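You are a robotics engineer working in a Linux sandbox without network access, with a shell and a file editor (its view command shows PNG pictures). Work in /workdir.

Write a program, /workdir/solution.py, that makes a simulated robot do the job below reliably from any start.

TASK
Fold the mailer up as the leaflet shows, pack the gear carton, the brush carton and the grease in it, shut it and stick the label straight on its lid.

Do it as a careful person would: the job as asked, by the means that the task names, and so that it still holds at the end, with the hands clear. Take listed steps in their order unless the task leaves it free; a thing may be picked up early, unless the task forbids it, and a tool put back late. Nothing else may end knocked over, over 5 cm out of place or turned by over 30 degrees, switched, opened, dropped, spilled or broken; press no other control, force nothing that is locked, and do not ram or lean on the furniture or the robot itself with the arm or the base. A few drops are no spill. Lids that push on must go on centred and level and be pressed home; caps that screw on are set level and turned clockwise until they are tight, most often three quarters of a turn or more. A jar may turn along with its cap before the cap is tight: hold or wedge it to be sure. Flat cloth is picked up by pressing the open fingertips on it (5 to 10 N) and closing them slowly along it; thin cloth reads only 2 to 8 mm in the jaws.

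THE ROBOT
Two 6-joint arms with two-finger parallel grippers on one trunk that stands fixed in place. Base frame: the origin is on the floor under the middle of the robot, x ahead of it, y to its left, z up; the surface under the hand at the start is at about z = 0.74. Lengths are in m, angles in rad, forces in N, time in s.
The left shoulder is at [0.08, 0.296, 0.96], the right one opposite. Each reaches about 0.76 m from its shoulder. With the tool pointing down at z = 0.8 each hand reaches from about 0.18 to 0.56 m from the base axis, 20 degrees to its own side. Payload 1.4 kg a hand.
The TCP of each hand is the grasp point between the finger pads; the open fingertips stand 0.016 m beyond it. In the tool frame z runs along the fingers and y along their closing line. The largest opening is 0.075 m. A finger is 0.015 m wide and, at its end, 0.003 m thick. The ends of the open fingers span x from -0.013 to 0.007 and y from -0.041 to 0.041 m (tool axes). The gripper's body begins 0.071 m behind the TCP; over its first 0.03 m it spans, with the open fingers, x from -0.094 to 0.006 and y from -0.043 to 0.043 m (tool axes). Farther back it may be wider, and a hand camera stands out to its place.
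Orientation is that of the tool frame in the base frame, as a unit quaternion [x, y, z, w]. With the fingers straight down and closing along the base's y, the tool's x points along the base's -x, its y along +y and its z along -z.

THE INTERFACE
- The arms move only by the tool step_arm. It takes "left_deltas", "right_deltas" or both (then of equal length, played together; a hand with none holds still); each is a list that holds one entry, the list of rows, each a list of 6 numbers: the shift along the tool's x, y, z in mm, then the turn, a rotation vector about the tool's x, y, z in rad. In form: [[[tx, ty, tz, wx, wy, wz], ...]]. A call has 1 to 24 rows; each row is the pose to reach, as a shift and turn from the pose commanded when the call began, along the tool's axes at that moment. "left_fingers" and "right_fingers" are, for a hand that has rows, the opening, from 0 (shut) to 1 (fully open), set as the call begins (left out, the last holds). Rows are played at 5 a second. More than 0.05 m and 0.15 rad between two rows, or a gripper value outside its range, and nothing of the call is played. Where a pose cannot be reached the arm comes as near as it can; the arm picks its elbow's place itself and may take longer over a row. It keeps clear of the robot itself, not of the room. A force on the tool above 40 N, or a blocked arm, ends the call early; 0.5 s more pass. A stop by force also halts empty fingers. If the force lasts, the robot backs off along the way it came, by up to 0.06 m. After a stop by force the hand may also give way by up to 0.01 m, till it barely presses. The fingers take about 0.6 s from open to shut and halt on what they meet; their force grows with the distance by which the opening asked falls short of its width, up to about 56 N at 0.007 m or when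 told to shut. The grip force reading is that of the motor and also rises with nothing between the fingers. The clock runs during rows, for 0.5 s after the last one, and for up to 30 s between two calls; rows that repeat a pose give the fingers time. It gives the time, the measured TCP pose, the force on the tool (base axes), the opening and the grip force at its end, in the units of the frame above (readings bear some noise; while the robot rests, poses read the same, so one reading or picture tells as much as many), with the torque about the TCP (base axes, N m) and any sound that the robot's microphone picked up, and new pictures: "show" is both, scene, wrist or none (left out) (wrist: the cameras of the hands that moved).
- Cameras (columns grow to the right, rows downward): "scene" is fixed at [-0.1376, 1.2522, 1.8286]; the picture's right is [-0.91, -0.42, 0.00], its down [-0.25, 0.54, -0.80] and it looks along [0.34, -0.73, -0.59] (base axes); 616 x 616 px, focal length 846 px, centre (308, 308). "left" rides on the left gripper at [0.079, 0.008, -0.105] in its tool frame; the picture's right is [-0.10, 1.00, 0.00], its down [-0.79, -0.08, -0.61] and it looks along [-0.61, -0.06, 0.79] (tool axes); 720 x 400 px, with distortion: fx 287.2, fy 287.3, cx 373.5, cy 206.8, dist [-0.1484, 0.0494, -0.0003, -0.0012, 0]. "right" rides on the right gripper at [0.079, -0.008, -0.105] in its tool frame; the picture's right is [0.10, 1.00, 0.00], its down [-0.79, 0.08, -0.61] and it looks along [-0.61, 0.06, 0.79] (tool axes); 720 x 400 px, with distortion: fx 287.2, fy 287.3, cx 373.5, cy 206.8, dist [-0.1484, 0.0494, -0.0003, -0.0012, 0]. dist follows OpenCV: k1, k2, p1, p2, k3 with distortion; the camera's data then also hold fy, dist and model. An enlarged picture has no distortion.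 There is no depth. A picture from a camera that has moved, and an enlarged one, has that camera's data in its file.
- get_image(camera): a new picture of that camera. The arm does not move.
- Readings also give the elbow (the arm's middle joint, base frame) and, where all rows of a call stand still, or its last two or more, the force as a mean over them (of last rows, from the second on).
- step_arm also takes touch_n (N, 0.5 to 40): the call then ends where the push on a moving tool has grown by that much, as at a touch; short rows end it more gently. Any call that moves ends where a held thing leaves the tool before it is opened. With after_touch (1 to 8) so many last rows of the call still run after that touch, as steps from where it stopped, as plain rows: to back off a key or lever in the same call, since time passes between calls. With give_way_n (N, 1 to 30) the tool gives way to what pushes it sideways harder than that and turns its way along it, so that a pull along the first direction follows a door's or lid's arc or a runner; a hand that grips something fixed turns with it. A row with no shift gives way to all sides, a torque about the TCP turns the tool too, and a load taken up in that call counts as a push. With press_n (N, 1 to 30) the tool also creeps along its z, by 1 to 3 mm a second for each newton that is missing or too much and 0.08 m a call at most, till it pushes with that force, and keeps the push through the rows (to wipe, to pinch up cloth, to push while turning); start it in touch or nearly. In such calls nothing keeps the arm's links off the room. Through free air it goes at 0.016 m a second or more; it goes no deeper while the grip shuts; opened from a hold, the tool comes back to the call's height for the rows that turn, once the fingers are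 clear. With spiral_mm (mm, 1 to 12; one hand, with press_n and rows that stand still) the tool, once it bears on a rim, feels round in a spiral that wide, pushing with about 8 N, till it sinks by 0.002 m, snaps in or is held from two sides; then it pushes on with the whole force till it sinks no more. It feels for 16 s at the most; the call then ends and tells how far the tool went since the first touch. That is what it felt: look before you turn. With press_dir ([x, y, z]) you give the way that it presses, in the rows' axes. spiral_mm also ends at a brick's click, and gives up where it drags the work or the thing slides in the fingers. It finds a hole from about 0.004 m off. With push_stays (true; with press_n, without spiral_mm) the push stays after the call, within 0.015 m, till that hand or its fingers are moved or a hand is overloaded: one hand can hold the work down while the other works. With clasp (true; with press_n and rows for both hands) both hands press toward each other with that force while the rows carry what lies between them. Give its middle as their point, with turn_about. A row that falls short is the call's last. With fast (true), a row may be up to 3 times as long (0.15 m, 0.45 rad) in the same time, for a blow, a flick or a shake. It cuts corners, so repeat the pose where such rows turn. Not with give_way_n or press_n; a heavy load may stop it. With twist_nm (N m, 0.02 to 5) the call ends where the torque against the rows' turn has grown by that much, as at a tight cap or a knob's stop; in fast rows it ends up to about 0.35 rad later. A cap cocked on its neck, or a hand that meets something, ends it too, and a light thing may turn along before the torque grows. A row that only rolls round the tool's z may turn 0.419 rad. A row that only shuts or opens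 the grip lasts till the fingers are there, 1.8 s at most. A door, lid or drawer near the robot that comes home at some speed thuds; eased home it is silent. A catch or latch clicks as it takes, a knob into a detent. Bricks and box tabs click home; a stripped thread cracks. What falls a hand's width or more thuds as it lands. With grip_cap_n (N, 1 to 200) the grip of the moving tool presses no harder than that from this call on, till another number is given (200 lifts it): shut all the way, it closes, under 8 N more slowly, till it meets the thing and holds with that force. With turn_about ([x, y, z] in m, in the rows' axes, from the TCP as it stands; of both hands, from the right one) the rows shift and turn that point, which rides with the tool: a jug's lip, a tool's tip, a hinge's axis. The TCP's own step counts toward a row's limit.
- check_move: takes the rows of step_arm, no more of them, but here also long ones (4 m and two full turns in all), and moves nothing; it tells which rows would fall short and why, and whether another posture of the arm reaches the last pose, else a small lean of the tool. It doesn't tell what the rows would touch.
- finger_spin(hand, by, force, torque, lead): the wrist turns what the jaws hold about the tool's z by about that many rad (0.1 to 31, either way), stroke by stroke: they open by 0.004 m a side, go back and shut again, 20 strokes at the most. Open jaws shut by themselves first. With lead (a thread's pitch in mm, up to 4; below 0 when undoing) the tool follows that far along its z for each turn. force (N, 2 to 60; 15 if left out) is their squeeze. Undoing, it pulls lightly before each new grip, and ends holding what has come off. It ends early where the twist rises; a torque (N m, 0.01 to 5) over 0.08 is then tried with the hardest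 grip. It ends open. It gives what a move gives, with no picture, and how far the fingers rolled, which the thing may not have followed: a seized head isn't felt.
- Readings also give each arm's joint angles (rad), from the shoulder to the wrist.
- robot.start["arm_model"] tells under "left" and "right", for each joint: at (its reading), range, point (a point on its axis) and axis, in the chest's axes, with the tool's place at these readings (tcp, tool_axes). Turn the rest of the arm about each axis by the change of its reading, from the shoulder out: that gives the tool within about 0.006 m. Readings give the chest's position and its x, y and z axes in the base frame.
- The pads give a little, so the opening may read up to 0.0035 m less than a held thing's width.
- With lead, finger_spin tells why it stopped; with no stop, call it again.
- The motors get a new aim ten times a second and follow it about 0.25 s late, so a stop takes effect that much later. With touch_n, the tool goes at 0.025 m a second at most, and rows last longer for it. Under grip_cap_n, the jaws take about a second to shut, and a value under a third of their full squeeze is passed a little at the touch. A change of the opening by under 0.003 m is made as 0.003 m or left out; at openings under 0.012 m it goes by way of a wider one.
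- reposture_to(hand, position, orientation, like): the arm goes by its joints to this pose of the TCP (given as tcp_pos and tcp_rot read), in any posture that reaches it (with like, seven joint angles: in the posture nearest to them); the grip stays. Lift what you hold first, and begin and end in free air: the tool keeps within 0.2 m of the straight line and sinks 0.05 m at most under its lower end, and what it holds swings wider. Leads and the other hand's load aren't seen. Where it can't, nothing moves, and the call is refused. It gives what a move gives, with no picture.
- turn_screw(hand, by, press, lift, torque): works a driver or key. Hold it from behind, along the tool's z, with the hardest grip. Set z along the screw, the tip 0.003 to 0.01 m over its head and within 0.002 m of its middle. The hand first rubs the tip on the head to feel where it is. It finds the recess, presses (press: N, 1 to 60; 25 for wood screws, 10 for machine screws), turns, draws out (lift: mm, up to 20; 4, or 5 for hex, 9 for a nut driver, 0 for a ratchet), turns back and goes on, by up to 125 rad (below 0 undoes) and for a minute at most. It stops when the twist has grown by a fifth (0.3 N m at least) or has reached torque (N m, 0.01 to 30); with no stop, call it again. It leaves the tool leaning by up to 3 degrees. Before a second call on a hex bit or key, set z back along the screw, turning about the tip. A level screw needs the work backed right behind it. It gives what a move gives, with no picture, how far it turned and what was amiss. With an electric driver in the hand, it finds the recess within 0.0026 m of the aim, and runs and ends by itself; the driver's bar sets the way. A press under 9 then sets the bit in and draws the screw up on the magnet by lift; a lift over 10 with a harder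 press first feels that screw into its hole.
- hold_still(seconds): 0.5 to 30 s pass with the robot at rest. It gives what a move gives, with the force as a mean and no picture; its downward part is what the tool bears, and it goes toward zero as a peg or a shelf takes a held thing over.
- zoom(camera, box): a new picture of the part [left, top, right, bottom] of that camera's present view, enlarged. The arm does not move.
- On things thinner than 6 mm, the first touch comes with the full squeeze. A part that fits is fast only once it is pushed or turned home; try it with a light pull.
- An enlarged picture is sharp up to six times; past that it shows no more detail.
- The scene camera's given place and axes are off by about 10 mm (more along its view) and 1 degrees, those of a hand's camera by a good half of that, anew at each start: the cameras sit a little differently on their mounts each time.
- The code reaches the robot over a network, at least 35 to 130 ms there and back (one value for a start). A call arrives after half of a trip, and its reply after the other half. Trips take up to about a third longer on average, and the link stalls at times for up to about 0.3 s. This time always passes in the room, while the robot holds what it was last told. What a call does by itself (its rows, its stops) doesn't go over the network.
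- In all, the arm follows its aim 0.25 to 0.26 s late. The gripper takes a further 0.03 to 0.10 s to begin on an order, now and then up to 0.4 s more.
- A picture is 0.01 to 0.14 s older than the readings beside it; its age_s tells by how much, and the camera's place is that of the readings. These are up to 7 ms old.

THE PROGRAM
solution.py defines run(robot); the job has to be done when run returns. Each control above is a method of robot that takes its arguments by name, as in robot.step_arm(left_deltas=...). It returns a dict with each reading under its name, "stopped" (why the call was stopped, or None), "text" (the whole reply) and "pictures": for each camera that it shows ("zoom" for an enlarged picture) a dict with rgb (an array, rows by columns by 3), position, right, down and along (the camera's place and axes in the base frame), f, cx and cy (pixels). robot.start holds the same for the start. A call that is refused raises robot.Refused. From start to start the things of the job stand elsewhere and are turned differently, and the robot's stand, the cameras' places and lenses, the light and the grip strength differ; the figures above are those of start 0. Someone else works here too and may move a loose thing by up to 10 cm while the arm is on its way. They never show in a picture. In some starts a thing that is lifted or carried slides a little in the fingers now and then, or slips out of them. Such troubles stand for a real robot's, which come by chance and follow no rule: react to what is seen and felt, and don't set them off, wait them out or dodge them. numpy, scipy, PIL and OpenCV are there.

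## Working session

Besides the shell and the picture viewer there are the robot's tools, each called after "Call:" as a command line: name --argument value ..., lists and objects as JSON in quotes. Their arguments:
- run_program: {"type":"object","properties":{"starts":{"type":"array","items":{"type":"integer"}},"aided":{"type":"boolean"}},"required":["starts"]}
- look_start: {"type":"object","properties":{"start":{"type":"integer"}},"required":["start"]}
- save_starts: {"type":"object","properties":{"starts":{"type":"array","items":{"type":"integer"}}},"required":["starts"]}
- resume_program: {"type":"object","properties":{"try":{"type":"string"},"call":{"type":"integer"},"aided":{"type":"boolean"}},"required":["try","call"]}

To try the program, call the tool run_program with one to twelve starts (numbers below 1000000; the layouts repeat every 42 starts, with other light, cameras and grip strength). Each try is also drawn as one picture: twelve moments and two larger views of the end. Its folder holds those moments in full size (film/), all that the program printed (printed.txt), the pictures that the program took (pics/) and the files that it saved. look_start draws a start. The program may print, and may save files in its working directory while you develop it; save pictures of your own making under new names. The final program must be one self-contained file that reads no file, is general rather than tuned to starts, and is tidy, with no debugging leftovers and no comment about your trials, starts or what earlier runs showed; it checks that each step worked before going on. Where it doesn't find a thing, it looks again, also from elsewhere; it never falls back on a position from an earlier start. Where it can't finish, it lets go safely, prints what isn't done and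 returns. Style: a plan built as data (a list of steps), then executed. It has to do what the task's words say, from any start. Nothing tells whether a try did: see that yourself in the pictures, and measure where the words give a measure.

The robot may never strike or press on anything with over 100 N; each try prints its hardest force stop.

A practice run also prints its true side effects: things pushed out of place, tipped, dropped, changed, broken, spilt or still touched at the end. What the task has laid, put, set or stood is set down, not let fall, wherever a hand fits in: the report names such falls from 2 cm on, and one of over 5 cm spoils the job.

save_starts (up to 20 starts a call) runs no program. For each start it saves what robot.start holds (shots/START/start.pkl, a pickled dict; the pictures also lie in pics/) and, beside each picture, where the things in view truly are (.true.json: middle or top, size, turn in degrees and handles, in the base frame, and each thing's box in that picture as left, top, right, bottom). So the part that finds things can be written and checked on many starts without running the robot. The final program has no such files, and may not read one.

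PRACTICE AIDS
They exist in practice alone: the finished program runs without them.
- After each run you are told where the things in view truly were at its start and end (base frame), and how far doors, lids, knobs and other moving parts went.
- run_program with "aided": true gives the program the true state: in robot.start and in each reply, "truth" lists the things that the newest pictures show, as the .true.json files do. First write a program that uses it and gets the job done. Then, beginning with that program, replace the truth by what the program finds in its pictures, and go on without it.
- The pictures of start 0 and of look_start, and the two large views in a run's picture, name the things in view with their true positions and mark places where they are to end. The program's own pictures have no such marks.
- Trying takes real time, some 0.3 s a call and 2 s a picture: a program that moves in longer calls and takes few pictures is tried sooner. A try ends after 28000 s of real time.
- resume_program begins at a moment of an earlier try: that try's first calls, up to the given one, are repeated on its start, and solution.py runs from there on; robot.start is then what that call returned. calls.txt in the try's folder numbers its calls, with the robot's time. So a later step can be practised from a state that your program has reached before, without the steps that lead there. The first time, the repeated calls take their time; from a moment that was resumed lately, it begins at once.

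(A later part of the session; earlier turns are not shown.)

```bash
cd /workdir; cat src/g_moves.py
```

```text
# ---------------------------------------------------------------- folding the walls

def lift_front_moves(angles, peak=64):
    """The fingertips bear against the flat wall's edge and draw it up by friction."""
    def on_edge(angle, force=0.0):
        frame = panel_frames({**angles, "front": angle})["front"]
        x, y, z = apply(frame, [0.022, -0.1139, -CARD / 2]) / MM
        return hand_at(x, y, z + 1.4, (90, 30, -5), (CORNER[0], -2.5)), force * frame[:3, 1]

    (edge, push), *path = [on_edge(angle, 4.0) for angle in np.linspace(angles["front"], peak, 8)]
    first = shifted(on_edge(0)[0], 0, -8, 0)
    back = slack([on_edge(angle) for angle in (peak, 45, 30)])
    return [Move({WORKER: [raised(first, 70), raised(first, 8)]}, fingers={WORKER: 0.0}),
            Move({WORKER: [first, (first, press(2.5)), (edge, press(2)), (edge, push + press(1.5))]}, 0.004),
            Move({WORKER: path[:2]}, 0.003), Move({WORKER: path[2:]}, 0.005, card={"front": peak}, dwell=1),
            Move({WORKER: back + [shifted(back[-1], 0, -12, 0), shifted(back[-1], 0, -15, 50)]}, 0.012,
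                 card={"front": spring_back(peak)})]


def front_moves(angles, peak=148):
    """The finger's flank pushes the wall's edge until the wall is steep, then the fingertips press it down."""
    contact = ("front", (45, -104), (45, -113), {30: (90, 30, -22), 100: (90, 30, -5)})
    path = arc(angles, "front", contact, angles["front"], peak, 2.6, 3.0)
    first = shifted(path[0][0], 0, -8, -2)
    back = slack(arc(angles, "front", contact, peak - 6, spring_back(peak) - 15))
    return [Move({WORKER: [raised(first, 70), raised(first, 8), first]}, fingers={WORKER: 0.0}),
            Move({WORKER: [path[0][0]] + path[:2]}, 0.005), Move({WORKER: path[2:4]}, 0.006),
            Move({WORKER: path[4:8]}, 0.006, card={"front": 85}),
            Move({WORKER: path[8:]}, 0.007, card={"front": peak}, exact=True, dwell=3),
            Move({WORKER: back + [raised(back[-1], 50)]}, 0.015, card={"front": spring_back(peak)})]


BACK_STANCES = {27: (0, 10, 55), 90: (30, 10, 30), 150: (50, 0, 20)}
TUCK_CONTACT = ("tuck", (55, 242), (77, 242), BACK_STANCES)


def lift_back_moves(angles, peak=66):
    """The holder tips the blank sideways so that a finger gets under the tuck flap and lifts the wall by it.
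    The floor, held by the front wall alone, follows a little."""
    def lifting(angle):
        tip, push = arc({**angles, "lid": angle / 10}, "back", TUCK_CONTACT, angle, angle, 0.5)[0]
        return tilted(-HALF_DEPTH, max(0.4 * angle - 8, 0)) @ tip, push

    grip, lean = WALL_PINCH.tip, hinge(np.array([-HALF_LENGTH * MM, 0, -CARD / 2]), [0, 1, 0], -14 * DEG)
    under = hand_at(57, 242, 7, BACK_STANCES[27])
    away = shifted(under, 42, 0, 0)
    path = [lifting(angle) for angle in np.linspace(12, peak, 7)]
    back = slack([lifting(angle) for angle in np.linspace(peak, 15, 4)])
    return [Move({WORKER: [raised(away, 90), raised(away, 40)]}, fingers={WORKER: 0.0}),
            Move({HOLDER: [grip, lean @ grip]}, 0.004, lean=lean),
            Move({WORKER: [away, under]}, 0.01),
            Move({HOLDER: [lean @ grip, raised(grip, 2)], WORKER: [under, path[0]]}, 0.005, card={"back": 12}, lean=np.eye(4)),
            Move({HOLDER: (grip, press(8))}),
            Move({WORKER: path}, 0.018, card={"back": peak}, dwell=2),
            Move({WORKER: back + [shifted(back[-1], 50, 0, 15)]}, 0.025, card={"back": 26})]


def back_moves(angles, peak=150):
    """The finger lifts the tuck flap from its side, slides down the lid and presses the wall."""
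    now, stances = angles["back"], BACK_STANCES
    wall = ("back", (50, 102), (50, 102), stances)
    first = arc(angles, "back", TUCK_CONTACT, now - 8, now - 8)[0][0]
    away = shifted(first, 45, 0, 3)
    rise = arc({**angles, "lid": 6}, "back", TUCK_CONTACT, now, 92, 0.8)
    over = [arc({**angles, "lid": 3}, "back", ("lid", (50, y), (82, 222), stances), angle, angle, force)[0]
            for y, angle, force in ((185, 112, 1.0), (170, 124, 1.1), (145, 130, 1.4), (120, 133, 2.0))]
    over += arc(angles, "back", wall, 135, 135, 3.0) + arc(angles, "back", wall, peak, peak, 14)
    back = slack(arc(angles, "back", wall, peak - 6, 125))
    back += slack(arc(angles, "back", ("lid", (50, 185), (82, 222), stances), 112, spring_back(peak) - 15))
    return [Move({WORKER: [raised(away, 60), away, first]}, fingers={WORKER: 0.0}),
            Move({WORKER: rise}, 0.018, card={"back": 92}), Move({WORKER: over[:-1]}, 0.014, card={"back": 140}),
            Move({WORKER: over[-1]}, 0.014, card={"back": peak}, dwell=3),
            Move({WORKER: back}, 0.02, card={"back": spring_back(peak)}, rest=0),
            Move({WORKER: shifted(back[-1], 60, 0, 20)}, 0.02)]


def ear_moves(angles, end, peak=161):
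    """Push an ear round from its outer face, far enough for it to spring back to square."""
    ear, sign = f"right {end} ear", 1 if end == "back" else -1
    stances = {0: (0, 30, 40), 70: (0, 32, 30), 120: (0, 45, 30)} if end == "back" else {0: (100, 45, 0)}
    contact = (ear, (133, 78 * sign), (133, 92 * sign), stances)
    path = arc(angles, ear, contact, angles[ear], peak, 1.0)
    back = slack(arc(angles, ear, contact, peak - 8, spring_back(peak) - 25))
    first = shifted(path[0][0], 0, 9 * sign, 0)
    if end == "back":
        way_in = [shifted(first, 60, -25, 70), shifted(first, 45, 0, 25), shifted(first, 25, 0, 3)]
    else:
        way_in = [raised(first, 70)]
    return [Move({WORKER: way_in + [first]}, 0.02, fingers={WORKER: 0.0}),
            Move({WORKER: path}, 0.008, card={ear: peak}, exact=True, dwell=2),
            Move({WORKER: back + [shifted(back[-1], 20, -15 * sign, 55)]}, 0.012, card={ear: spring_back(peak)})]


def square_back_moves(angles, peak=93):
    """Folding the ears leaves the back wall leaning; a push on the lid's wing stands it up again."""
    contact = ("right wing", (115, 178), (130, 178), {0: (10, 25, 48)})
    path = arc({**angles, "lid": 6, "right wing": 6}, "back", contact, angles["back"], peak, 0.8)
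    first = slack(arc(angles, "back", contact, angles["back"] - 8, angles["back"] - 8))[0]
    last = slack(arc(angles, "back", contact, 76, 76))[0]
    return [Move({WORKER: [shifted(first, 60, -50, 30), shifted(first, 45, 0, 15), first]}, fingers={WORKER: 0.0}),
            Move({WORKER: path}, 0.014, card={"back": peak}, exact=True),
            Move({WORKER: [last, shifted(last, 50, 0, 15)]}, 0.012, card={"back": 87})]


SIDE_CONTACT = ("right inner", (190, -10), (212, -10), {15: (0, 25, 40), 50: (0, 30, 42), 90: (0, 38, 22)})


def raise_side_moves(angles):
    """The holder tips the box back so that a finger gets under the side flap's end and swings it upright."""
    grip, give = WALL_PINCH.tip, 0 if angles["left inner"] > 45 else 12
    tipped = [tilted(HALF_DEPTH, -24 * share) @ hinge(np.array([0, -HALF_DEPTH * MM, 0]), [1, 0, 0], give * share * DEG) @ grip
              for share in (0, 0.5, 1)]
    path = arc(angles, "right outer", SIDE_CONTACT, 14, 97, 0.9, 0.4)
    back = slack(arc(angles, "right outer", SIDE_CONTACT, 85, 35))
    under = hand_at(198, -26, 7, (0, 25, 42))
    away = shifted(under, 36, 0, 0)
    return [Move({WORKER: [raised(away, 100), raised(away, 50)]}, fingers={WORKER: 0.0}),
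            Move({HOLDER: tipped}, 0.006, lean=tilted(HALF_DEPTH, -24)),
            Move({WORKER: [away, under]}, 0.01),
            Move({HOLDER: [tipped[2], tipped[1], raised(grip, 2)], WORKER: [under, raised(under, 5), path[0]]}, 0.005,
                 card={"right outer": 14}, lean=np.eye(4)),
            Move({HOLDER: (grip, press(8))}),
            Move({WORKER: path}, 0.014, card={"right outer": 97}, dwell=2),
            Move({WORKER: back + [shifted(back[-1], 15, 0, 60)]}, 0.025, card={"right outer": 50})]


def astride(width):
    return hand_at(96.5 - width / 2, -6, 20, (0, 38, 0), (3, 0))


def roll_side_moves(angles):
    """One finger rolls the inner wall over and down, the other comes down behind the outer wall; then they shut."""
    wide = 52

    def rolled(roll):
        top = min(0.7 * roll, 88)
        return {"right outer": 91, "right top": top, "right inner": roll - top}

    def rolling(roll, width=wide, reach=191):
        frame = panel_frames(rolled(roll))["right inner"]
        x, _, z = apply(frame, np.array([reach, 0, -1.4]) * MM) / MM + [0, 0, 1.4]
        pad = x + np.interp(roll, (60, 110), (2.5, 0))
        tip = hand_at(pad, -6, z, (0, 38, np.interp(roll, (0, 70), (22, 0))), (3, width / 2))
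        return tip, np.interp(roll, (0, 40), (1, 2.2)) * frame[:3, 2] if roll < 125 else press(2.5)

    flat = {**angles, "right top": 0, "right inner": 0}
    rise = [(tip @ pose([0, -wide / 2 * MM, 0]), push)
            for tip, push in arc(flat, "right outer", SIDE_CONTACT, min(angles["right outer"], 55) - 7, 91, 0.8)]
    first = rise[0][0]
    return [Move({WORKER: [shifted(first, 45, 0, 45), shifted(first, 25, 0, 15), first]},
                 fingers={WORKER: wide * MM}, grip_cap_n=200),
            Move({WORKER: rise}, 0.014, card=rolled(0)),
            Move({WORKER: [rolling(roll) for roll in range(10, 51, 10)]}, 0.007, card=rolled(50)),
            Move({WORKER: [rolling(roll) for roll in range(60, 101, 10)]}, 0.007, card=rolled(100)),
            Move({WORKER: rolling(120, 48, 195)}, 0.005, {WORKER: 0.048}),
            Move({WORKER: rolling(138, 42, 200)}, 0.005, {WORKER: 0.042}),
            Move({WORKER: rolling(152, 36, 206)}, 0.005, {WORKER: 0.036}),
            Move({WORKER: (astride(27), press(1))}, 0.003, {WORKER: 0.027}),
            Move({WORKER: (astride(19), press(1))}, 0.003, {WORKER: 0.019}, {"right outer": 90, "right top": 82, "right inner": 98})]


def seat_moves(width):
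    """Squeeze the rolled wall, bear down on it and ease the grip: the tabs pass over their slots and click in."""
    grip = astride(12)
    return [Move({WORKER: astride(14)}, 0.003, {WORKER: 0.014}, clicks=2),
            Move({WORKER: (grip, press(2))}, fingers={WORKER: 0.0}, span=(0.005, 0.018), clicks=2, grip_cap_n=20, rest=4),
            Move({WORKER: (grip, press(12))}, clicks=2),
            Move({WORKER: (grip, press(6))}, 0.003, {WORKER: width * MM}, clicks=2, grip_cap_n=200, rest=3),
            Move({WORKER: grip}, dwell=1, clicks=2)]


def lock_side_moves(angles):
    grip = astride(12)
    return roll_side_moves(angles) + [move for width in (12, 11, 13, 10) for move in seat_moves(width)] \
        + [Move({WORKER: grip}, fingers={WORKER: 0.028}, grip_cap_n=200, rest=2),
           Move({WORKER: [raised(grip, 50), raised(grip, 95)]}, 0.02)]


# ---------------------------------------------------------------- packing

def hover_move(grasp, width):
    return Move({WORKER: raised(grasp, 70)}, fingers={WORKER: min(width + 0.026, 0.075)}, grip_cap_n=200, rest=2)


def pick_moves(grasp, width):
    return [Move({WORKER: raised(grasp, 35)}, rest=0), Move({WORKER: grasp}, 0.008),
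            Move({WORKER: grasp}, fingers={WORKER: 0.0}, span=(width - 0.007, width + 0.003), grip_cap_n=18, rest=6),
            Move({WORKER: [raised(grasp, 15), raised(grasp, 35)]}, 0.015, span=(width - 0.007, width + 0.003), carrying=True)]


def put_moves(grasp, width, rise):
    return [Move({WORKER: [raised(grasp, rise), raised(grasp, 15)]}, 0.02, carrying=True),
            Move({WORKER: (grasp, press(1))}, 0.004, carrying=True),
            Move({WORKER: grasp}, fingers={WORKER: width + 0.008}, grip_cap_n=200, rest=2),
            Move({WORKER: [raised(grasp, 25), raised(grasp, max(rise, 60))]}, 0.015)]


# ---------------------------------------------------------------- wings, tuck flap and lid

def wing_moves(angles, peak=152):
    """Push a wing round from behind, far enough for it to spring back to about square."""
    wing = "right wing"
    contact = (wing, (121, 181), (130, 181), {0: (90, 45, 0), 90: (75, 45, -12), 150: (55, 50, -15)})
    path = arc(angles, wing, contact, angles[wing], peak, 1.8)
    back = slack(arc(angles, wing, contact, peak - 8, spring_back(peak) - 25))
    first = shifted(path[0][0], 0, 10, 0)
    return [Move({WORKER: [shifted(first, 60, -30, 20), shifted(first, 45, 0, 10), first]}, 0.02, {WORKER: 0.0}),
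            Move({WORKER: path}, 0.008, card={wing: peak}, exact=True, dwell=2),
            Move({WORKER: back + [shifted(back[-1], 50, -20, 20)]}, 0.012, card={wing: spring_back(peak)})]


def bend_tuck_moves(angles, peak=74):
    rest = spring_back(peak)
    return [Move({HOLDER: [(TUCK_PINCH.bent(bend), press(3)) for bend in np.linspace(0, peak, 9)]}, 0.012,
                 card={"tuck": peak}, dwell=2),
            Move({HOLDER: [TUCK_PINCH.bent(bend) for bend in np.linspace(peak, rest, 5)]}, 0.012, card={"tuck": rest})]


def on_tuck(angles, lid, tuck, force=0.0):
    """The worker's fingertips on the tuck flap's face; the push has a part toward the crease, to hold the lid up."""
    frame = panel_frames({**angles, "lid": lid, "tuck": tuck})["tuck"]
    tip = behind(frame, "tuck", (0, 255), (0, 275), (75, 50, -15))
    return tip, force * (frame[:3, 2] - frame[:3, 1] * max(0.0, np.cos(tuck * DEG)))


def lower_lid_moves(angles):
    """Swing the lid down far enough for it to spring back to half open."""
    now = angles["tuck"]
    first = on_tuck(angles, angles["lid"] - 4, now)[0]
    down = [on_tuck(angles, lid, now + lid / 6, 0.3 + lid / 110) for lid in np.linspace(angles["lid"], 76, 9)]
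    up = [on_tuck(angles, lid, now)[0] for lid in (66, 55, 42, 34)]
    return [Move({WORKER: [shifted(first, 110, 0, 25), shifted(first, 30, 0, 20), first]}, 0.02, {WORKER: 0.0}),
            Move({WORKER: down}, 0.014, card={"lid": 76}, dwell=1),
            Move({WORKER: up + [shifted(up[-1], 20, -45, 0)]}, 0.014, card={"lid": 41})]


def curl_tuck_moves(angles, peak=114):
    """The finger's flank pushes the tuck flap's edge toward the lid's hinge, which bends the flap under."""
    def on_edge(lid, tuck, force=0.0):
        edge = apply(panel_frames({**angles, "lid": lid, "tuck": tuck})["tuck"], [0, 0.2755, 0])
        tip = hand_at(-14, edge[1] / MM - 7, edge[2] / MM - 14, (90, 40, -6))
        return tip, force * unit(np.array([0, HALF_DEPTH, WALL]) * MM - edge)

    path = [on_edge(*stage) for stage in np.linspace((angles["lid"], angles["tuck"], 0.8), (42, peak, 2.8), 9)]
    back = [on_edge(*stage)[0] for stage in np.linspace((42, peak), (42, spring_back(peak) - 10), 4)]
    first = shifted(path[0][0], 0, -12, 0)
    return [Move({WORKER: [raised(first, 40), first]}, 0.015, {WORKER: 0.0}),
            Move(BACKSTOP.bracing(path[:5]), 0.005), Move(BACKSTOP.bracing(path[5:]), 0.005, card={"tuck": peak}, dwell=1),
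            Move(BACKSTOP.bracing(back + [shifted(back[-1], 0, -15, 0), shifted(back[-1], 0, -15, 45)]), 0.01,
                 card={"tuck": spring_back(peak)})]


def tuck_in_moves(angles, peak=116):
    """One finger curls the flap and leads it in behind the front wall, while the other takes the lid down."""
    def leading(y, z, width):
        return hand_at(-4, y, z, (85, 48, -20), (CORNER[0], width / 2))

    def curling(lid, tuck, force=0.0):
        face = panel_frames({**angles, "lid": lid, "tuck": tuck})["tuck"]
        _, y, z = apply(face, [0, 0.265, -CARD / 2]) / MM
        return leading(y, z + 1.4, 56), force * (face[:3, 2] - face[:3, 1] * max(0.0, np.cos(tuck * DEG)))

    lid, now = angles["lid"], angles["tuck"]
    first = curling(lid - 5, now)[0]
    curl = [curling(*stage) for stage in np.linspace((lid, now, 0.3), (50, 80, 1.0), 3)]
    curl += [curling(*stage) for stage in np.linspace((51, 92, 1.6), (53, peak, 2.7), 3)]
    moves = [Move({WORKER: [shifted(first, 0, -10, 20), first]}, 0.012, {WORKER: 0.056}),
             Move(BACKSTOP.bracing(curl[:3]), 0.005), Move(BACKSTOP.bracing(curl[3:]), 0.005, card={"lid": 53, "tuck": peak})]
    for y, z, width, forth, down in ((-42, 73, 52, 2.4, 1.5), (-44, 66, 46, 1.6, 2.5)):
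        last = leading(y + 0.6 * (peak - 116), z, width)
        moves.append(Move(BACKSTOP.bracing((last, np.array([0, forth, -down]))), 0.003, {WORKER: width * MM}))
    return moves + [Move(BACKSTOP.bracing([shifted(last, 0, -12, 3), shifted(last, 0, -20, 15), shifted(last, 0, -24, 55)]),
                         0.006, card={"lid": 70, "tuck": 102})]


def press_lid_moves(angles):
    contact = ("lid", (0, 208), (0, 208), {0: (60, 35, -10)})
    path = arc({**angles, "tuck": 95}, "lid", contact, angles["lid"] - 6, 90, 2.0)
    return [Move({WORKER: [shifted(path[0][0], 0, -45, 15), raised(path[0][0], 15)]}, 0.02, {WORKER: 0.0}),
            Move({WORKER: path}, 0.005, card={"lid": 91, "tuck": 88}), Move({WORKER: (path[-1][0], press(5))}, 0.005, dwell=2),
            Move({WORKER: [path[-1][0], raised(path[-1][0], 40)]}, 0.008)]


# ---------------------------------------------------------------- the label
# Label frame: origin in the middle of the end that stands out over the feeder, y along the label, z up.

LABEL_WIDTH, LABEL_LENGTH = 0.056, 0.080
LID_TOP = pose([0, 0, 57.2 * MM], turn([2.2 * DEG, 0, 0]))
LABEL_MIDDLE = 20.7


def label_pinch(reach, rise, slope, skew):
    """Fingertip pose in the label frame: so far in from the end and so high (mm), pointing down the slope."""
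    return pose(np.array([0, reach, rise]) * MM, hand_axes(90, skew, slope - 90))


def take_label_moves(slope, skew):
    pinch = label_pinch(15, 2, slope, skew)
    away = shifted(pinch, 0, -30, 0)
    return [Move({WORKER: [raised(away, 30), away]}, fingers={WORKER: 0.024}, grip_cap_n=200),
            Move({WORKER: pinch}, 0.005),
            Move({WORKER: pinch}, fingers={WORKER: 0.0}, rest=5),
            Move({WORKER: shifted(pinch, 0, 0, 15)}, 0.003),
            Move({WORKER: shifted(pinch, 0, 10, 40)}, 0.004),
            Move({WORKER: shifted(pinch, 0, 10, 85)}, 0.005)]


def lay_label_moves(place, skew, free=69.0, slope=48):
    """Set the label's far end down, lower the rest about it and draw the lower finger out from under it."""
    def holding(angle, *shift):
        at = label_pinch(80 - free * np.cos(angle * DEG) + (slope - angle) / 40, free * np.sin(angle * DEG), slope - 3, skew)
        return place @ (shifted(at @ pose([0, -0.005, 0]), *shift) if shift else at)

    touch = holding(slope + 2)
    return [Move({WORKER: [raised(touch, 30), raised(touch, 10)]}, 0.02, carrying=True),
            Move({WORKER: [holding(angle) for angle in np.linspace(slope + 2, 5, 7)]}, 0.003, carrying=True),
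            Move({WORKER: holding(5, 0, 0, 0)}, fingers={WORKER: 0.01}, rest=2),
            Move({WORKER: holding(5, 0, -12, -1)}, 0.002), Move({WORKER: holding(5, 0, -30, 0)}, 0.003),
            Move({WORKER: holding(5, 0, -35, 50)}, 0.02)]


def smooth_label_moves(place):
    """Dab the label down from its far end to its near end."""
    tips = [pose(apply(place, [0, y * MM, 0])) @ hand_at(0, 0, 1.4, (0, 15, 0), CORNER) for y in (72, 56, 40, 24, 7)]
    moves = [Move({WORKER: raised(tips[0], 40)}, fingers={WORKER: 0.028})]
    for tip in tips:
        moves += [Move({WORKER: raised(tip, 10)}, 0.02, rest=0), Move({WORKER: [tip, (tip, press(4))]}, 0.005),
                  Move({WORKER: [tip, raised(tip, 10)]}, 0.01, rest=0)]
    return moves + [Move({WORKER: raised(tips[-1], 50)})]
```

```bash
cd /workdir; cat src/a_math.py src/b_card.py src/d_arm.py
```

```text
import re
from collections import namedtuple
from contextlib import suppress
from copy import copy
from functools import partial
from itertools import combinations

import cv2
import numpy as np
from scipy.ndimage import minimum_filter
from scipy.spatial.transform import Rotation

MM = 1e-3
HANDS = ("left", "right")
UP = np.array([0.0, 0.0, 1.0])
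BENCH = 0.74


def other_hand(name):
    return HANDS[1 - HANDS.index(name)]


# ---------------------------------------------------------------- poses

def turn(vector):
    """Rotation matrix of a rotation vector."""
    return cv2.Rodrigues(np.asarray(vector, float))[0]


def rotvec(matrix):
    return Rotation.from_matrix(matrix).as_rotvec()


def pose(position=(0, 0, 0), rotation=None):
    out = np.eye(4)
    out[:3, 3] = position
    if rotation is not None:
        out[:3, :3] = rotation
    return out


def inverse(frame):
    return pose(-frame[:3, :3].T @ frame[:3, 3], frame[:3, :3].T)


def apply(frame, points):
    return np.asarray(points, float) @ frame[:3, :3].T + frame[:3, 3]


def nudge(six):
    """Pose made of a shift and a rotation vector."""
    return pose(six[:3], turn(six[3:]))


def twist(frame):
    return np.r_[frame[:3, 3], rotvec(frame[:3, :3])]


def hinge(point, axis, angle):
    rotation = turn(np.asarray(axis, float) * angle)
    return pose(point - rotation @ point, rotation)


def blend(a, b, share):
    step = rotvec(a[:3, :3].T @ b[:3, :3])
    return pose(a[:3, 3] + share * (b[:3, 3] - a[:3, 3]), a[:3, :3] @ turn(step * share))


def unit(vector):
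    vector = np.asarray(vector, float)
    return vector / np.linalg.norm(vector, axis=-1, keepdims=True)


def flat_pose(x, y, yaw, z=0.0):
    return pose([x, y, z], turn(UP * yaw))


def heading(frame):
    return np.arctan2(frame[1, 0], frame[0, 0])


def wrap(angle, period=2 * np.pi):
    return (angle + period / 2) % period - period / 2


class Chain:
    """Kinematics of one arm in the base frame."""

    def __init__(self, model, chest):
        self.used = [k for k, axis in enumerate(model["axis"]) if np.any(axis)]
        self.axis = unit(np.array(model["axis"])[self.used] @ chest[:3, :3].T)
        self.point = apply(chest, np.array(model["point"])[self.used])
        self.at = np.array(model["at"])[self.used]
        self.low, self.high = np.array(model["range"])[self.used].T
        u, _, vt = np.linalg.svd(np.array(model["tool_axes"]).T)
        self.tool = chest @ pose(model["tcp"], u @ vt)

    def forward(self, q):
        """Tool pose, and a point on and the direction of each joint's axis."""
        frame, points, axes = np.eye(4), [], []
        for point, axis, angle in zip(self.point, self.axis, q - self.at):
            points.append(apply(frame, point))
            axes.append(frame[:3, :3] @ axis)
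            frame = frame @ hinge(point, axis, angle)
        return frame @ self.tool, np.array(points), np.array(axes)

    def solve(self, target, q):
        """Joint angles near q for a tool pose, and their distance from the joints' ends."""
        q = np.array(q, float)
        for _ in range(40):
            tool, points, axes = self.forward(q)
            error = np.r_[target[:3, 3] - tool[:3, 3], 0.2 * rotvec(target[:3, :3] @ tool[:3, :3].T)]
            if np.linalg.norm(error) < 2e-5:
                return q, min((q - self.low).min(), (self.high - q).min())
            jacobian = np.vstack([np.cross(axes, tool[:3, 3] - points).T, 0.2 * axes.T])
            step = np.linalg.solve(jacobian.T @ jacobian + 1e-5 * np.eye(6), jacobian.T @ error)
            q += step * min(1.0, 0.4 / np.abs(step).max())
        return q, -1.0


# ---------------------------------------------------------------- the mailer's cutting pattern
# Box frame: x to the box's right, y from its front to its back, z up, origin in the middle of the floor panel.

CARD = 2.8 * MM
HALF_LENGTH, HALF_DEPTH, WALL = 93.2, 56.5, 58.0


def _mirror(points, sx=1, sy=1):
    points = [(sx * x, sy * y) for x, y in points]
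    return points if sx * sy > 0 else points[::-1]


def _symmetric(right_half):
    return right_half + _mirror(right_half, sx=-1)


def _pattern():
    """name: (parent, point on the crease, crease axis, outline), in mm, outlines anticlockwise."""
    notch = [(9.3 * np.sin(a), -113.9 + 9.3 * np.cos(a)) for a in np.linspace(0.15, np.pi / 2, 5)]
    ear = [(90, 59.4), (136.8, 59.4), (141, 63.6), (141, 96.4), (116.6, 110.3), (90, 112)]
    outer = [(93.2, -56.5), (97.5, -57.5), (151.3, -57.5), (151.3, 57.5), (97.5, 57.5), (93.2, 56.5)]
    top = [(151.3, -53.5), (158.1, -53.2), (158.1, 53.2), (151.3, 53.5)]
    tabs = [(212.3, -50.5), (212.3, -40.2), (215.2, -38.5), (215.2, -20.5), (212.3, -18.6)]
    inner = [(158.1, -53.2)] + tabs + _mirror(tabs, sy=-1) + [(158.1, 53.2)]
    wing = [(82.2, 117.1), (89.2, 118.2), (97.9, 122), (106.3, 128.4), (114.5, 137.8), (122.6, 149.2),
            (130.5, 163.1), (130.5, 199.9), (82.2, 217.3)]
    tuck = [(77.2, 224.2), (77.2, 253.2), (75.8, 261.9), (70.8, 269.4), (63.7, 274.1), (54.5, 275.5)]
    panels = {
        "floor": (None, None, None, _symmetric([(93.2, -56.5), (93.2, 56.5)])),
        "front": ("floor", (0, -56.5), (-1, 0), _symmetric(notch + [(90, -113.9), (90, -56.5)])),
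        "back": ("floor", (0, 56.5), (1, 0), _symmetric([(90, 56.5), (90, 114.5)])),
        "lid": ("back", (0, 114.5), (1, 0), _symmetric([(82.2, 114.5), (82.2, 224.2)])),
        "tuck": ("lid", (0, 224.2), (1, 0), _symmetric(tuck)),
    }
    for s, side in ((1, "right"), (-1, "left")):
        axis = (0, -s)
        panels[side + " front ear"] = ("front", (90 * s, 0), axis, _mirror(ear, s, -1))
        panels[side + " back ear"] = ("back", (90 * s, 0), axis, _mirror(ear, s))
        panels[side + " outer"] = ("floor", (93.2 * s, 0), axis, _mirror(outer, s))
        panels[side + " top"] = (side + " outer", (151.3 * s, 0), axis, _mirror(top, s))
        panels[side + " inner"] = (side + " top", (158.1 * s, 0), axis, _mirror(inner, s))
        panels[side + " wing"] = ("lid", (82.2 * s, 0), axis, _mirror(wing, s))
    return panels


PANELS = _pattern()
CREASES = [name for name in PANELS if name != "floor"]
SLOTS = [_mirror([(83.8, 17.8), (88.3, 17.8), (88.3, 41.3), (83.8, 41.3)], sx, sy)
         for sx in (1, -1) for sy in (1, -1)]


def panel_frames(angles):
    """For crease angles in degrees: each panel's map from the flat pattern to the box frame."""
    frames = {"floor": np.eye(4)}
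    for name in CREASES:
        parent, point, axis, _ = PANELS[name]
        fold = hinge(np.r_[point, 0] * MM, np.r_[axis, 0], np.radians(angles.get(name, 0.0)))
        frames[name] = frames[parent] @ fold
    return frames


def _inside(outline, points):
    """Which of these 2-D points lie within the polygon."""
    a = np.asarray(outline, float)
    b = np.roll(a, -1, 0)
    x, y = points[:, :1], points[:, 1:2]
    rise = np.where(b[:, 1] == a[:, 1], 1e-9, b[:, 1] - a[:, 1])
    crossing = ((a[:, 1] > y) != (b[:, 1] > y)) & (x < a[:, 0] + (y - a[:, 1]) * (b[:, 0] - a[:, 0]) / rise)
    return crossing.sum(1) % 2 == 1


def _edge_samples(outline, spacing):
    """Points along a polygon and their outward normals."""
    a = np.asarray(outline, float)
    points, normals = [], []
    for p, q in zip(a, np.roll(a, -1, 0)):
        count = int(np.linalg.norm(q - p) / spacing)
        for k in range(count):
            points.append(p + (q - p) * (k + 0.5) / count)
            normals.append(unit([q[1] - p[1], p[0] - q[0]]))
    return np.reshape(points, (-1, 2)), np.reshape(normals, (-1, 2))


def _blank_rim(spacing=4.0):
    """The flat blank's free edges, slots included, on its upper face."""
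    points, normals = [], []
    for *_, outline in PANELS.values():
        p, n = _edge_samples(outline, spacing)
        free = ~np.any([_inside(other[3], p + gap * n) for other in PANELS.values() for gap in (1, 4, 7)], 0)
        points.append(p[free])
        normals.append(n[free])
    for slot in SLOTS:
        p, n = _edge_samples(slot, spacing)
        points.append(p)
        normals.append(-n)
    points, normals = np.vstack(points), np.vstack(normals)
    return np.c_[points * MM, np.full(len(points), CARD / 2)], np.c_[normals, np.zeros(len(points))]


RIM_POINTS, RIM_NORMALS = _blank_rim()


def _pattern_map():
    """The flat pattern in cells of 1 mm, holding each panel's number."""
    cells = np.full((600, 600), -1, np.int32)
    for number, (*_, outline) in enumerate(PANELS.values()):
        cv2.fillPoly(cells, [np.round((np.array(outline) + 299.5) * 16).astype(np.int32)], number, shift=4)
    return cells


PATTERN = _pattern_map()


def card_hides(frames, eye, points, spare=1.0 * MM):
    """Which points lie behind a panel as seen from the eye, and farther than spare from its plane."""
    stack = np.array([frames[name] for name in PANELS])
    axes, origins = stack[:, :3, :3], stack[:, None, :3, 3]
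    near, far = (eye - origins) @ axes, (points - origins) @ axes
    through = (near[..., 2] * far[..., 2] < 0) & (np.abs(far[..., 2]) > spare)
    share = near[..., 2:] / np.where(through[..., None], near[..., 2:] - far[..., 2:], 1)
    cells = ((near + share * (far - near))[..., :2] / MM + 300).clip(0, 599).astype(int)
    return (through & (PATTERN[cells[..., 1], cells[..., 0]] == np.arange(len(stack))[:, None])).any(0)


# ---------------------------------------------------------------- the arms and their errors
# The motors' readings miss the real hand by millimetres and degrees. Each arm gets a model of that:
# joint offsets, sag, small shifts of each joint's axis and of the camera, fitted to pictures of the blank.

TIP = pose([-0.001, 0, 0.016])
DEG = np.pi / 180
ERROR_MEAN = np.r_[np.zeros(6), np.array([0, 0.03, 0.015, 0.28, 0.46, 0]) * DEG,
                   0, 0, -0.002, 0, -0.85 * DEG, 0, np.zeros(36)]
ERROR_SPREAD = np.r_[0.01, 0.01, 0.012, 0.06, 0.035, 0.045, np.array([1e-3, 0.02, 0.02, 0.06, 0.08, 1e-3]) * DEG,
                     0.014, 0.005, 0.003, 0.004, 0.005, 0.01,
                     np.ravel([[shift * MM] * 3 + [6e-4] * 3 for shift in (0.3, 1.8, 2.2, 0.5, 0.6)]),
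                     [0.0045] * 3, [0.004] * 3]
PLAY = np.array([0, 0, 0, 0.1, 0.07, 0]) * DEG
STIFFNESS = np.array([80.0, 80, 80, 10, 10, 10])
FRICTION = np.array([0.13, 0.23, 0.18, 0.1, 0.25, 0.18]) * DEG
NO_PUSH = np.zeros(3)


class Failed(Exception):
    """A step did not work out."""


class Arm:
    def __init__(self, name, start):
        self.name = name
        self.side = 1 if name == "left" else -1
        chest = pose(start["chest position"], turn(rotvec(np.array(start["chest axes"]).T)))
        self.chain = Chain(start["arm_model"][name], chest)
        self.real = Chain(start["arm_model"][name], chest)
        self.linkage = Linkage(self.chain)
        self.take_reading(start)
        self.mount = inverse(self.read) @ View(start["pictures"][name]).frame
        self.set_errors(ERROR_MEAN.copy())
        self.resync()

    def take_reading(self, reply):
        rotation = Rotation.from_quat(reply[self.name + "_tcp_rot"]).as_matrix()
        self.read = pose(reply[self.name + "_tcp_pos"], rotation)
        self.q = self.chain.solve(self.read, np.array(reply[self.name + "_joint angles"])[self.chain.used])[0]
        self.width = reply[self.name + "_gripper_width"]

    def resync(self):
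        """Take the present pose for the commanded one."""
        self.command, self.q_command, self.q_aim, self.lead = self.read, self.q, self.q, np.zeros(6)
        self.aim, self.push = self.tip, NO_PUSH

    def set_errors(self, errors):
        self.errors = errors
        frame = np.eye(4)
        for k, (point, axis) in enumerate(zip(self.chain.point, self.chain.axis)):
            frame = frame @ pose(point) @ nudge(errors[12 + 6 * k:18 + 6 * k]) @ pose(-point)
            self.real.point[k], self.real.axis[k] = apply(frame, point), frame[:3, :3] @ axis
            frame = frame @ hinge(point, axis, errors[k])
        self.real.tool = frame @ self.chain.tool @ TIP
        self.camera = inverse(TIP) @ self.mount @ nudge(errors[-6:])

    def weight_torques(self, q):
        tool, points, axes = self.chain.forward(q)
        centres = [(points[k] + points[k + 1]) / 2 for k in (1, 2, 3)] + [points[5], apply(tool, [-0.04, 0, -0.1])]
        torques = np.zeros(6)
        for k, (centre, mass) in enumerate(zip(centres, (1.2, 1.0, 0.45, 0.4, 0.7)), 2):
            lever = centre - points[:k]
            torques[:k] -= 9.81 * mass * (axes[:k, 0] * lever[:, 1] - axes[:k, 1] * lever[:, 0])
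        return torques

    def sag(self, q):
        torques = self.weight_torques(q)
        return self.errors[6:12] * torques + PLAY * np.tanh(torques / 0.05)

    def tip_at(self, q):
        """Real pose of the fingertips' middle for these joint readings."""
        return self.real.forward(q + self.sag(q))[0]

    @property
    def strain(self):
        """The joints' torques against what the hand touches."""
        return STIFFNESS * (self.q_command - self.lead - self.q)

    @property
    def tip(self):
        return self.tip_at(self.q - self.errors[6:12] * self.strain)

    @property
    def posture(self):
        """The real joint angles."""
        return self.q + self.errors[:6] + self.sag(self.q)

    def levers(self, q):
        """Joint torques for each newton at the fingertips."""
        tool, points, axes = self.chain.forward(q)
        return np.cross(axes, apply(tool, TIP[:3, 3]) - points)

    @property
    def force(self):
        """The force with which the fingertips push, from the joints' give."""
        weights = 1 / (STIFFNESS * FRICTION.clip(0.2 * DEG))
        return np.linalg.lstsq(self.levers(self.q) * weights[:, None], self.strain * weights, rcond=None)[0]

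    def joints_for(self, tip, near):
        """Joint readings that bring the real fingertips to this pose, and their margin to the joints' ends."""
        q, margin = self.real.solve(tip, near)
        return q - self.sag(q), margin

    def order(self, q, push):
        """The tool pose to command next, leading the joints by their friction and by their give under the push."""
        self.lead = np.clip(self.lead + 2 * (q - self.q_aim), -FRICTION, FRICTION)
        self.q_aim, self.aim, self.push = q, self.tip_at(q), push
        self.q_command = q + self.lead + (1 / STIFFNESS + self.errors[6:12]) * (self.levers(q) @ push)
        self.command = self.chain.forward(self.q_command)[0]
        return self.command

    def camera_model(self, q):
        """The real camera pose, with its derivatives (in its own axes) by the errors and by the joints."""
        tip, points, axes = self.real.forward(q + self.sag(q))
        frame = tip @ self.camera
        back, lever = frame[:3, :3].T, frame[:3, 3] - points
        joints = np.vstack([back @ np.cross(axes, lever).T, back @ axes.T])
        columns = [joints, joints * self.weight_torques(q)]
        link = np.eye(3)
        for k in range(6):
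            columns.append(np.block([[back @ link, back @ np.cross(link.T, lever[k]).T],
                                     [np.zeros((3, 3)), back @ link]]))
            link = turn(axes[k] * (q[k] - self.chain.at[k] + self.errors[k])) @ link
        return frame, np.hstack(columns + [np.eye(6)]), joints


class Survey:
    """Fits both arms' errors, the scene camera's pose and the blank's places to all sightings of the flat blank."""

    def __init__(self, arms, scene_frame):
        self.arms, self.given = arms, scene_frame
        self.scene_error = np.zeros(6)
        self.places, self.sightings = [], []

    @property
    def scene(self):
        return self.given @ nudge(self.scene_error)

    def blank(self, index=-1):
        return flat_pose(*self.places[index], BENCH + CARD / 2)

    def new_place(self, frame):
        self.places.append(np.r_[frame[:2, 3], heading(frame)])

    def add(self, camera, in_box, covariance):
        q = self.arms[camera].q.copy() if camera in HANDS else None
        self.sightings.append((camera, q, len(self.places) - 1, in_box, covariance))

    def solve(self, rounds=3):
        n = len(ERROR_MEAN)
        slots = {"left": slice(0, n), "right": slice(n, 2 * n), "scene": slice(2 * n, 2 * n + 6)}
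        spread = np.r_[ERROR_SPREAD, ERROR_SPREAD, [0.01] * 3, [0.012] * 3, np.ones(3 * len(self.places))]
        for _ in range(rounds):
            x = np.r_[self.arms["left"].errors, self.arms["right"].errors, self.scene_error, np.ravel(self.places)]
            normal = np.diag(spread ** -2)
            pull = normal @ (np.r_[ERROR_MEAN, ERROR_MEAN, np.zeros(6), np.ravel(self.places)] - x)
            for camera, q, place, in_box, covariance in self.sightings:
                jacobian = np.zeros((6, len(x)))
                noise = covariance + np.diag([3e-4] * 3 + [6e-4] * 3) ** 2
                if camera == "scene":
                    frame, jacobian[:, slots[camera]] = self.scene, np.eye(6)
                else:
                    frame, jacobian[:, slots[camera]], joints = self.arms[camera].camera_model(q)
                    noise = noise + (joints * (np.array([1.6, 0.4, 0.1, 0.7, 0.4, 0.3]) * 1e-3) ** 2) @ joints.T
                blank, back = self.blank(place), frame[:3, :3].T
                first = 2 * n + 6 + 3 * place
                jacobian[:3, first:first + 2] = -back[:, :2]
                jacobian[:, first + 2] = -np.r_[back @ np.cross(UP, frame[:3, 3] - blank[:3, 3]), back @ UP]
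                error = twist(inverse(frame) @ blank @ in_box)
                weight = np.linalg.inv(noise)
                if len(self.sightings) > 8 and np.linalg.norm(error[:3]) < 0.015:
                    weight /= 1 + error @ weight @ error / 40
                normal += jacobian.T @ weight @ jacobian
                pull += jacobian.T @ weight @ error
            x += np.linalg.solve(normal, pull)
            for name in HANDS:
                self.arms[name].set_errors(x[slots[name]])
            self.scene_error, self.places = x[slots["scene"]], list(x[2 * n + 6:].reshape(-1, 3))
        self.covariance = np.linalg.inv(normal)
        for arm in self.arms.values():
            arm.aim = arm.tip_at(arm.q_aim)


def tool_axes(facing, lean=0.0, towards=0.0):
    """Fingers down with the camera looking to the heading facing, then the tips leant out to a heading (degrees)."""
    upright = turn(UP * facing * DEG) @ np.diag([-1.0, 1.0, -1.0])
    return turn(np.array([np.sin(towards * DEG), -np.cos(towards * DEG), 0]) * lean * DEG) @ upright


def waypoints(path):
    """A path as a list of (pose, push)."""
    return [point if isinstance(point, tuple) else (point, NO_PUSH)
            for point in (path if isinstance(path, list) else [path])]


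class Rig:
    """The robot, driven by real fingertip poses."""

    def __init__(self, robot):
        self.robot = robot
        self.arms = {name: Arm(name, robot.start) for name in HANDS}
        self.reply, self.clicks = robot.start, 0

    def note(self, reply):
        self.reply = reply
        self.clicks += reply["text"].count("click")
        for arm in self.arms.values():
            arm.take_reading(reply)
        return reply

    def look(self, camera):
        return View(self.robot.get_image(camera=camera)["pictures"][camera])

    def zoom(self, camera, box):
        return View(self.robot.zoom(camera=camera, box=[int(v) for v in box])["pictures"]["zoom"])

    def rows(self, paths, pace):
        """Each hand's joints and push, row by row, with a pause at sharp corners, which the arms would cut."""
        paths = {name: waypoints(path) for name, path in paths.items()}
        last = {name: (self.arms[name].aim, self.arms[name].push) for name in paths}
        joints = {name: self.arms[name].q_aim for name in paths}
        rows, speeds = [], {name: np.zeros(3) for name in paths}
        for k in range(max(len(path) for path in paths.values())):
            goal = {name: path[min(k, len(path) - 1)] for name, path in paths.items()}
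            count = 1
            for name in paths:
                step = twist(inverse(last[name][0]) @ goal[name][0])
                needs = (np.linalg.norm(step[:3]) / pace, np.linalg.norm(step[3:]) / min(0.11, 10 * pace),
                         np.linalg.norm(goal[name][1] - last[name][1]) / 2.5)
                count = max(count, int(np.ceil(max(needs) - 0.05)))
            before, speeds = speeds, {name: (goal[name][0] - last[name][0])[:3, 3] / count for name in paths}
            if any(np.linalg.norm(old) > 0.011 and old @ new < 0.7 * np.linalg.norm(old) * np.linalg.norm(new)
                   for old, new in zip(before.values(), speeds.values())):
                rows.append(rows[-1])
            for share in np.arange(1, count + 1) / count:
                row = {}
                for name in paths:
                    (a, push_a), (b, push_b) = last[name], goal[name]
                    joints[name], margin = self.arms[name].joints_for(blend(a, b, share), joints[name])
                    if margin < 0.03:
                        raise Failed(f"the {name} hand can't reach {np.round(b[:3, 3], 3)}")
                    row[name] = joints[name], push_a + share * (push_b - push_a)
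                rows.append(row)
            last = goal
        return rows

    def move(self, paths, pace=0.03, fingers=None, rest=1, carrying=False, **options):
        """Follow lists of fingertip poses, each with a push if need be, at pace metres a row.
        Card that brushes both fingers passes for a held thing; unless carrying, its leaving stops nothing."""
        rows, brushes = self.rows(paths, pace), 4
        rows += [rows[-1]] * rest
        for name, width in (fingers or {}).items():
            options[name + "_fingers"] = float(np.clip(width / 0.075, 0, 1))
        while rows:
            size = int(np.ceil(len(rows) / np.ceil(len(rows) / 24)))
            for name in rows[0]:
                arm = self.arms[name]
                origin = inverse(arm.command)
                deltas = [twist(origin @ arm.order(*row[name])) for row in rows[:size]]
                options[name + "_deltas"] = [np.round(np.array(deltas) / [MM, MM, MM, 1, 1, 1], 5).tolist()]
            reply = self.note(self.robot.step_arm(**options))
            stop = reply["stopped"] or ("a hand fell short of its path" if "out of reach" in reply["text"] else "")
            if stop:
                idle = {name: (arm.aim, arm.push) for name, arm in self.arms.items() if name not in paths}
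                for arm in self.arms.values():
                    arm.resync()
                row = re.search(r"row (\d+)", stop)
                if carrying or not row or "left the tool" not in stop or not brushes:
                    raise Failed(stop)
                size, brushes = max(int(row.group(1)) - 1, 0), brushes - 1
                goal = {name: (self.arms[name].tip_at(q), push) for name, (q, push) in rows[size].items()}
                self.move({**goal, **idle}, 0.02, rest=0)
            rows = rows[size:]
        return reply

    def wait(self, seconds):
        self.note(self.robot.hold_still(seconds=seconds))

    def settle(self, name, target, push):
        """Bring a hand onto the target in spite of the joints' friction: along its push, if it has one."""
        arm = self.arms[name]
        for _ in range(3):
            miss = (target - arm.tip)[:3, 3]
            if push.any():
                miss = unit(push) * np.clip(miss @ unit(push), -0.006, 0.006)
            if np.linalg.norm(miss) < 0.8 * MM:
                break
            self.move({name: (pose(arm.aim[:3, 3] + miss, target[:3, :3]), push)}, 0.007)
```

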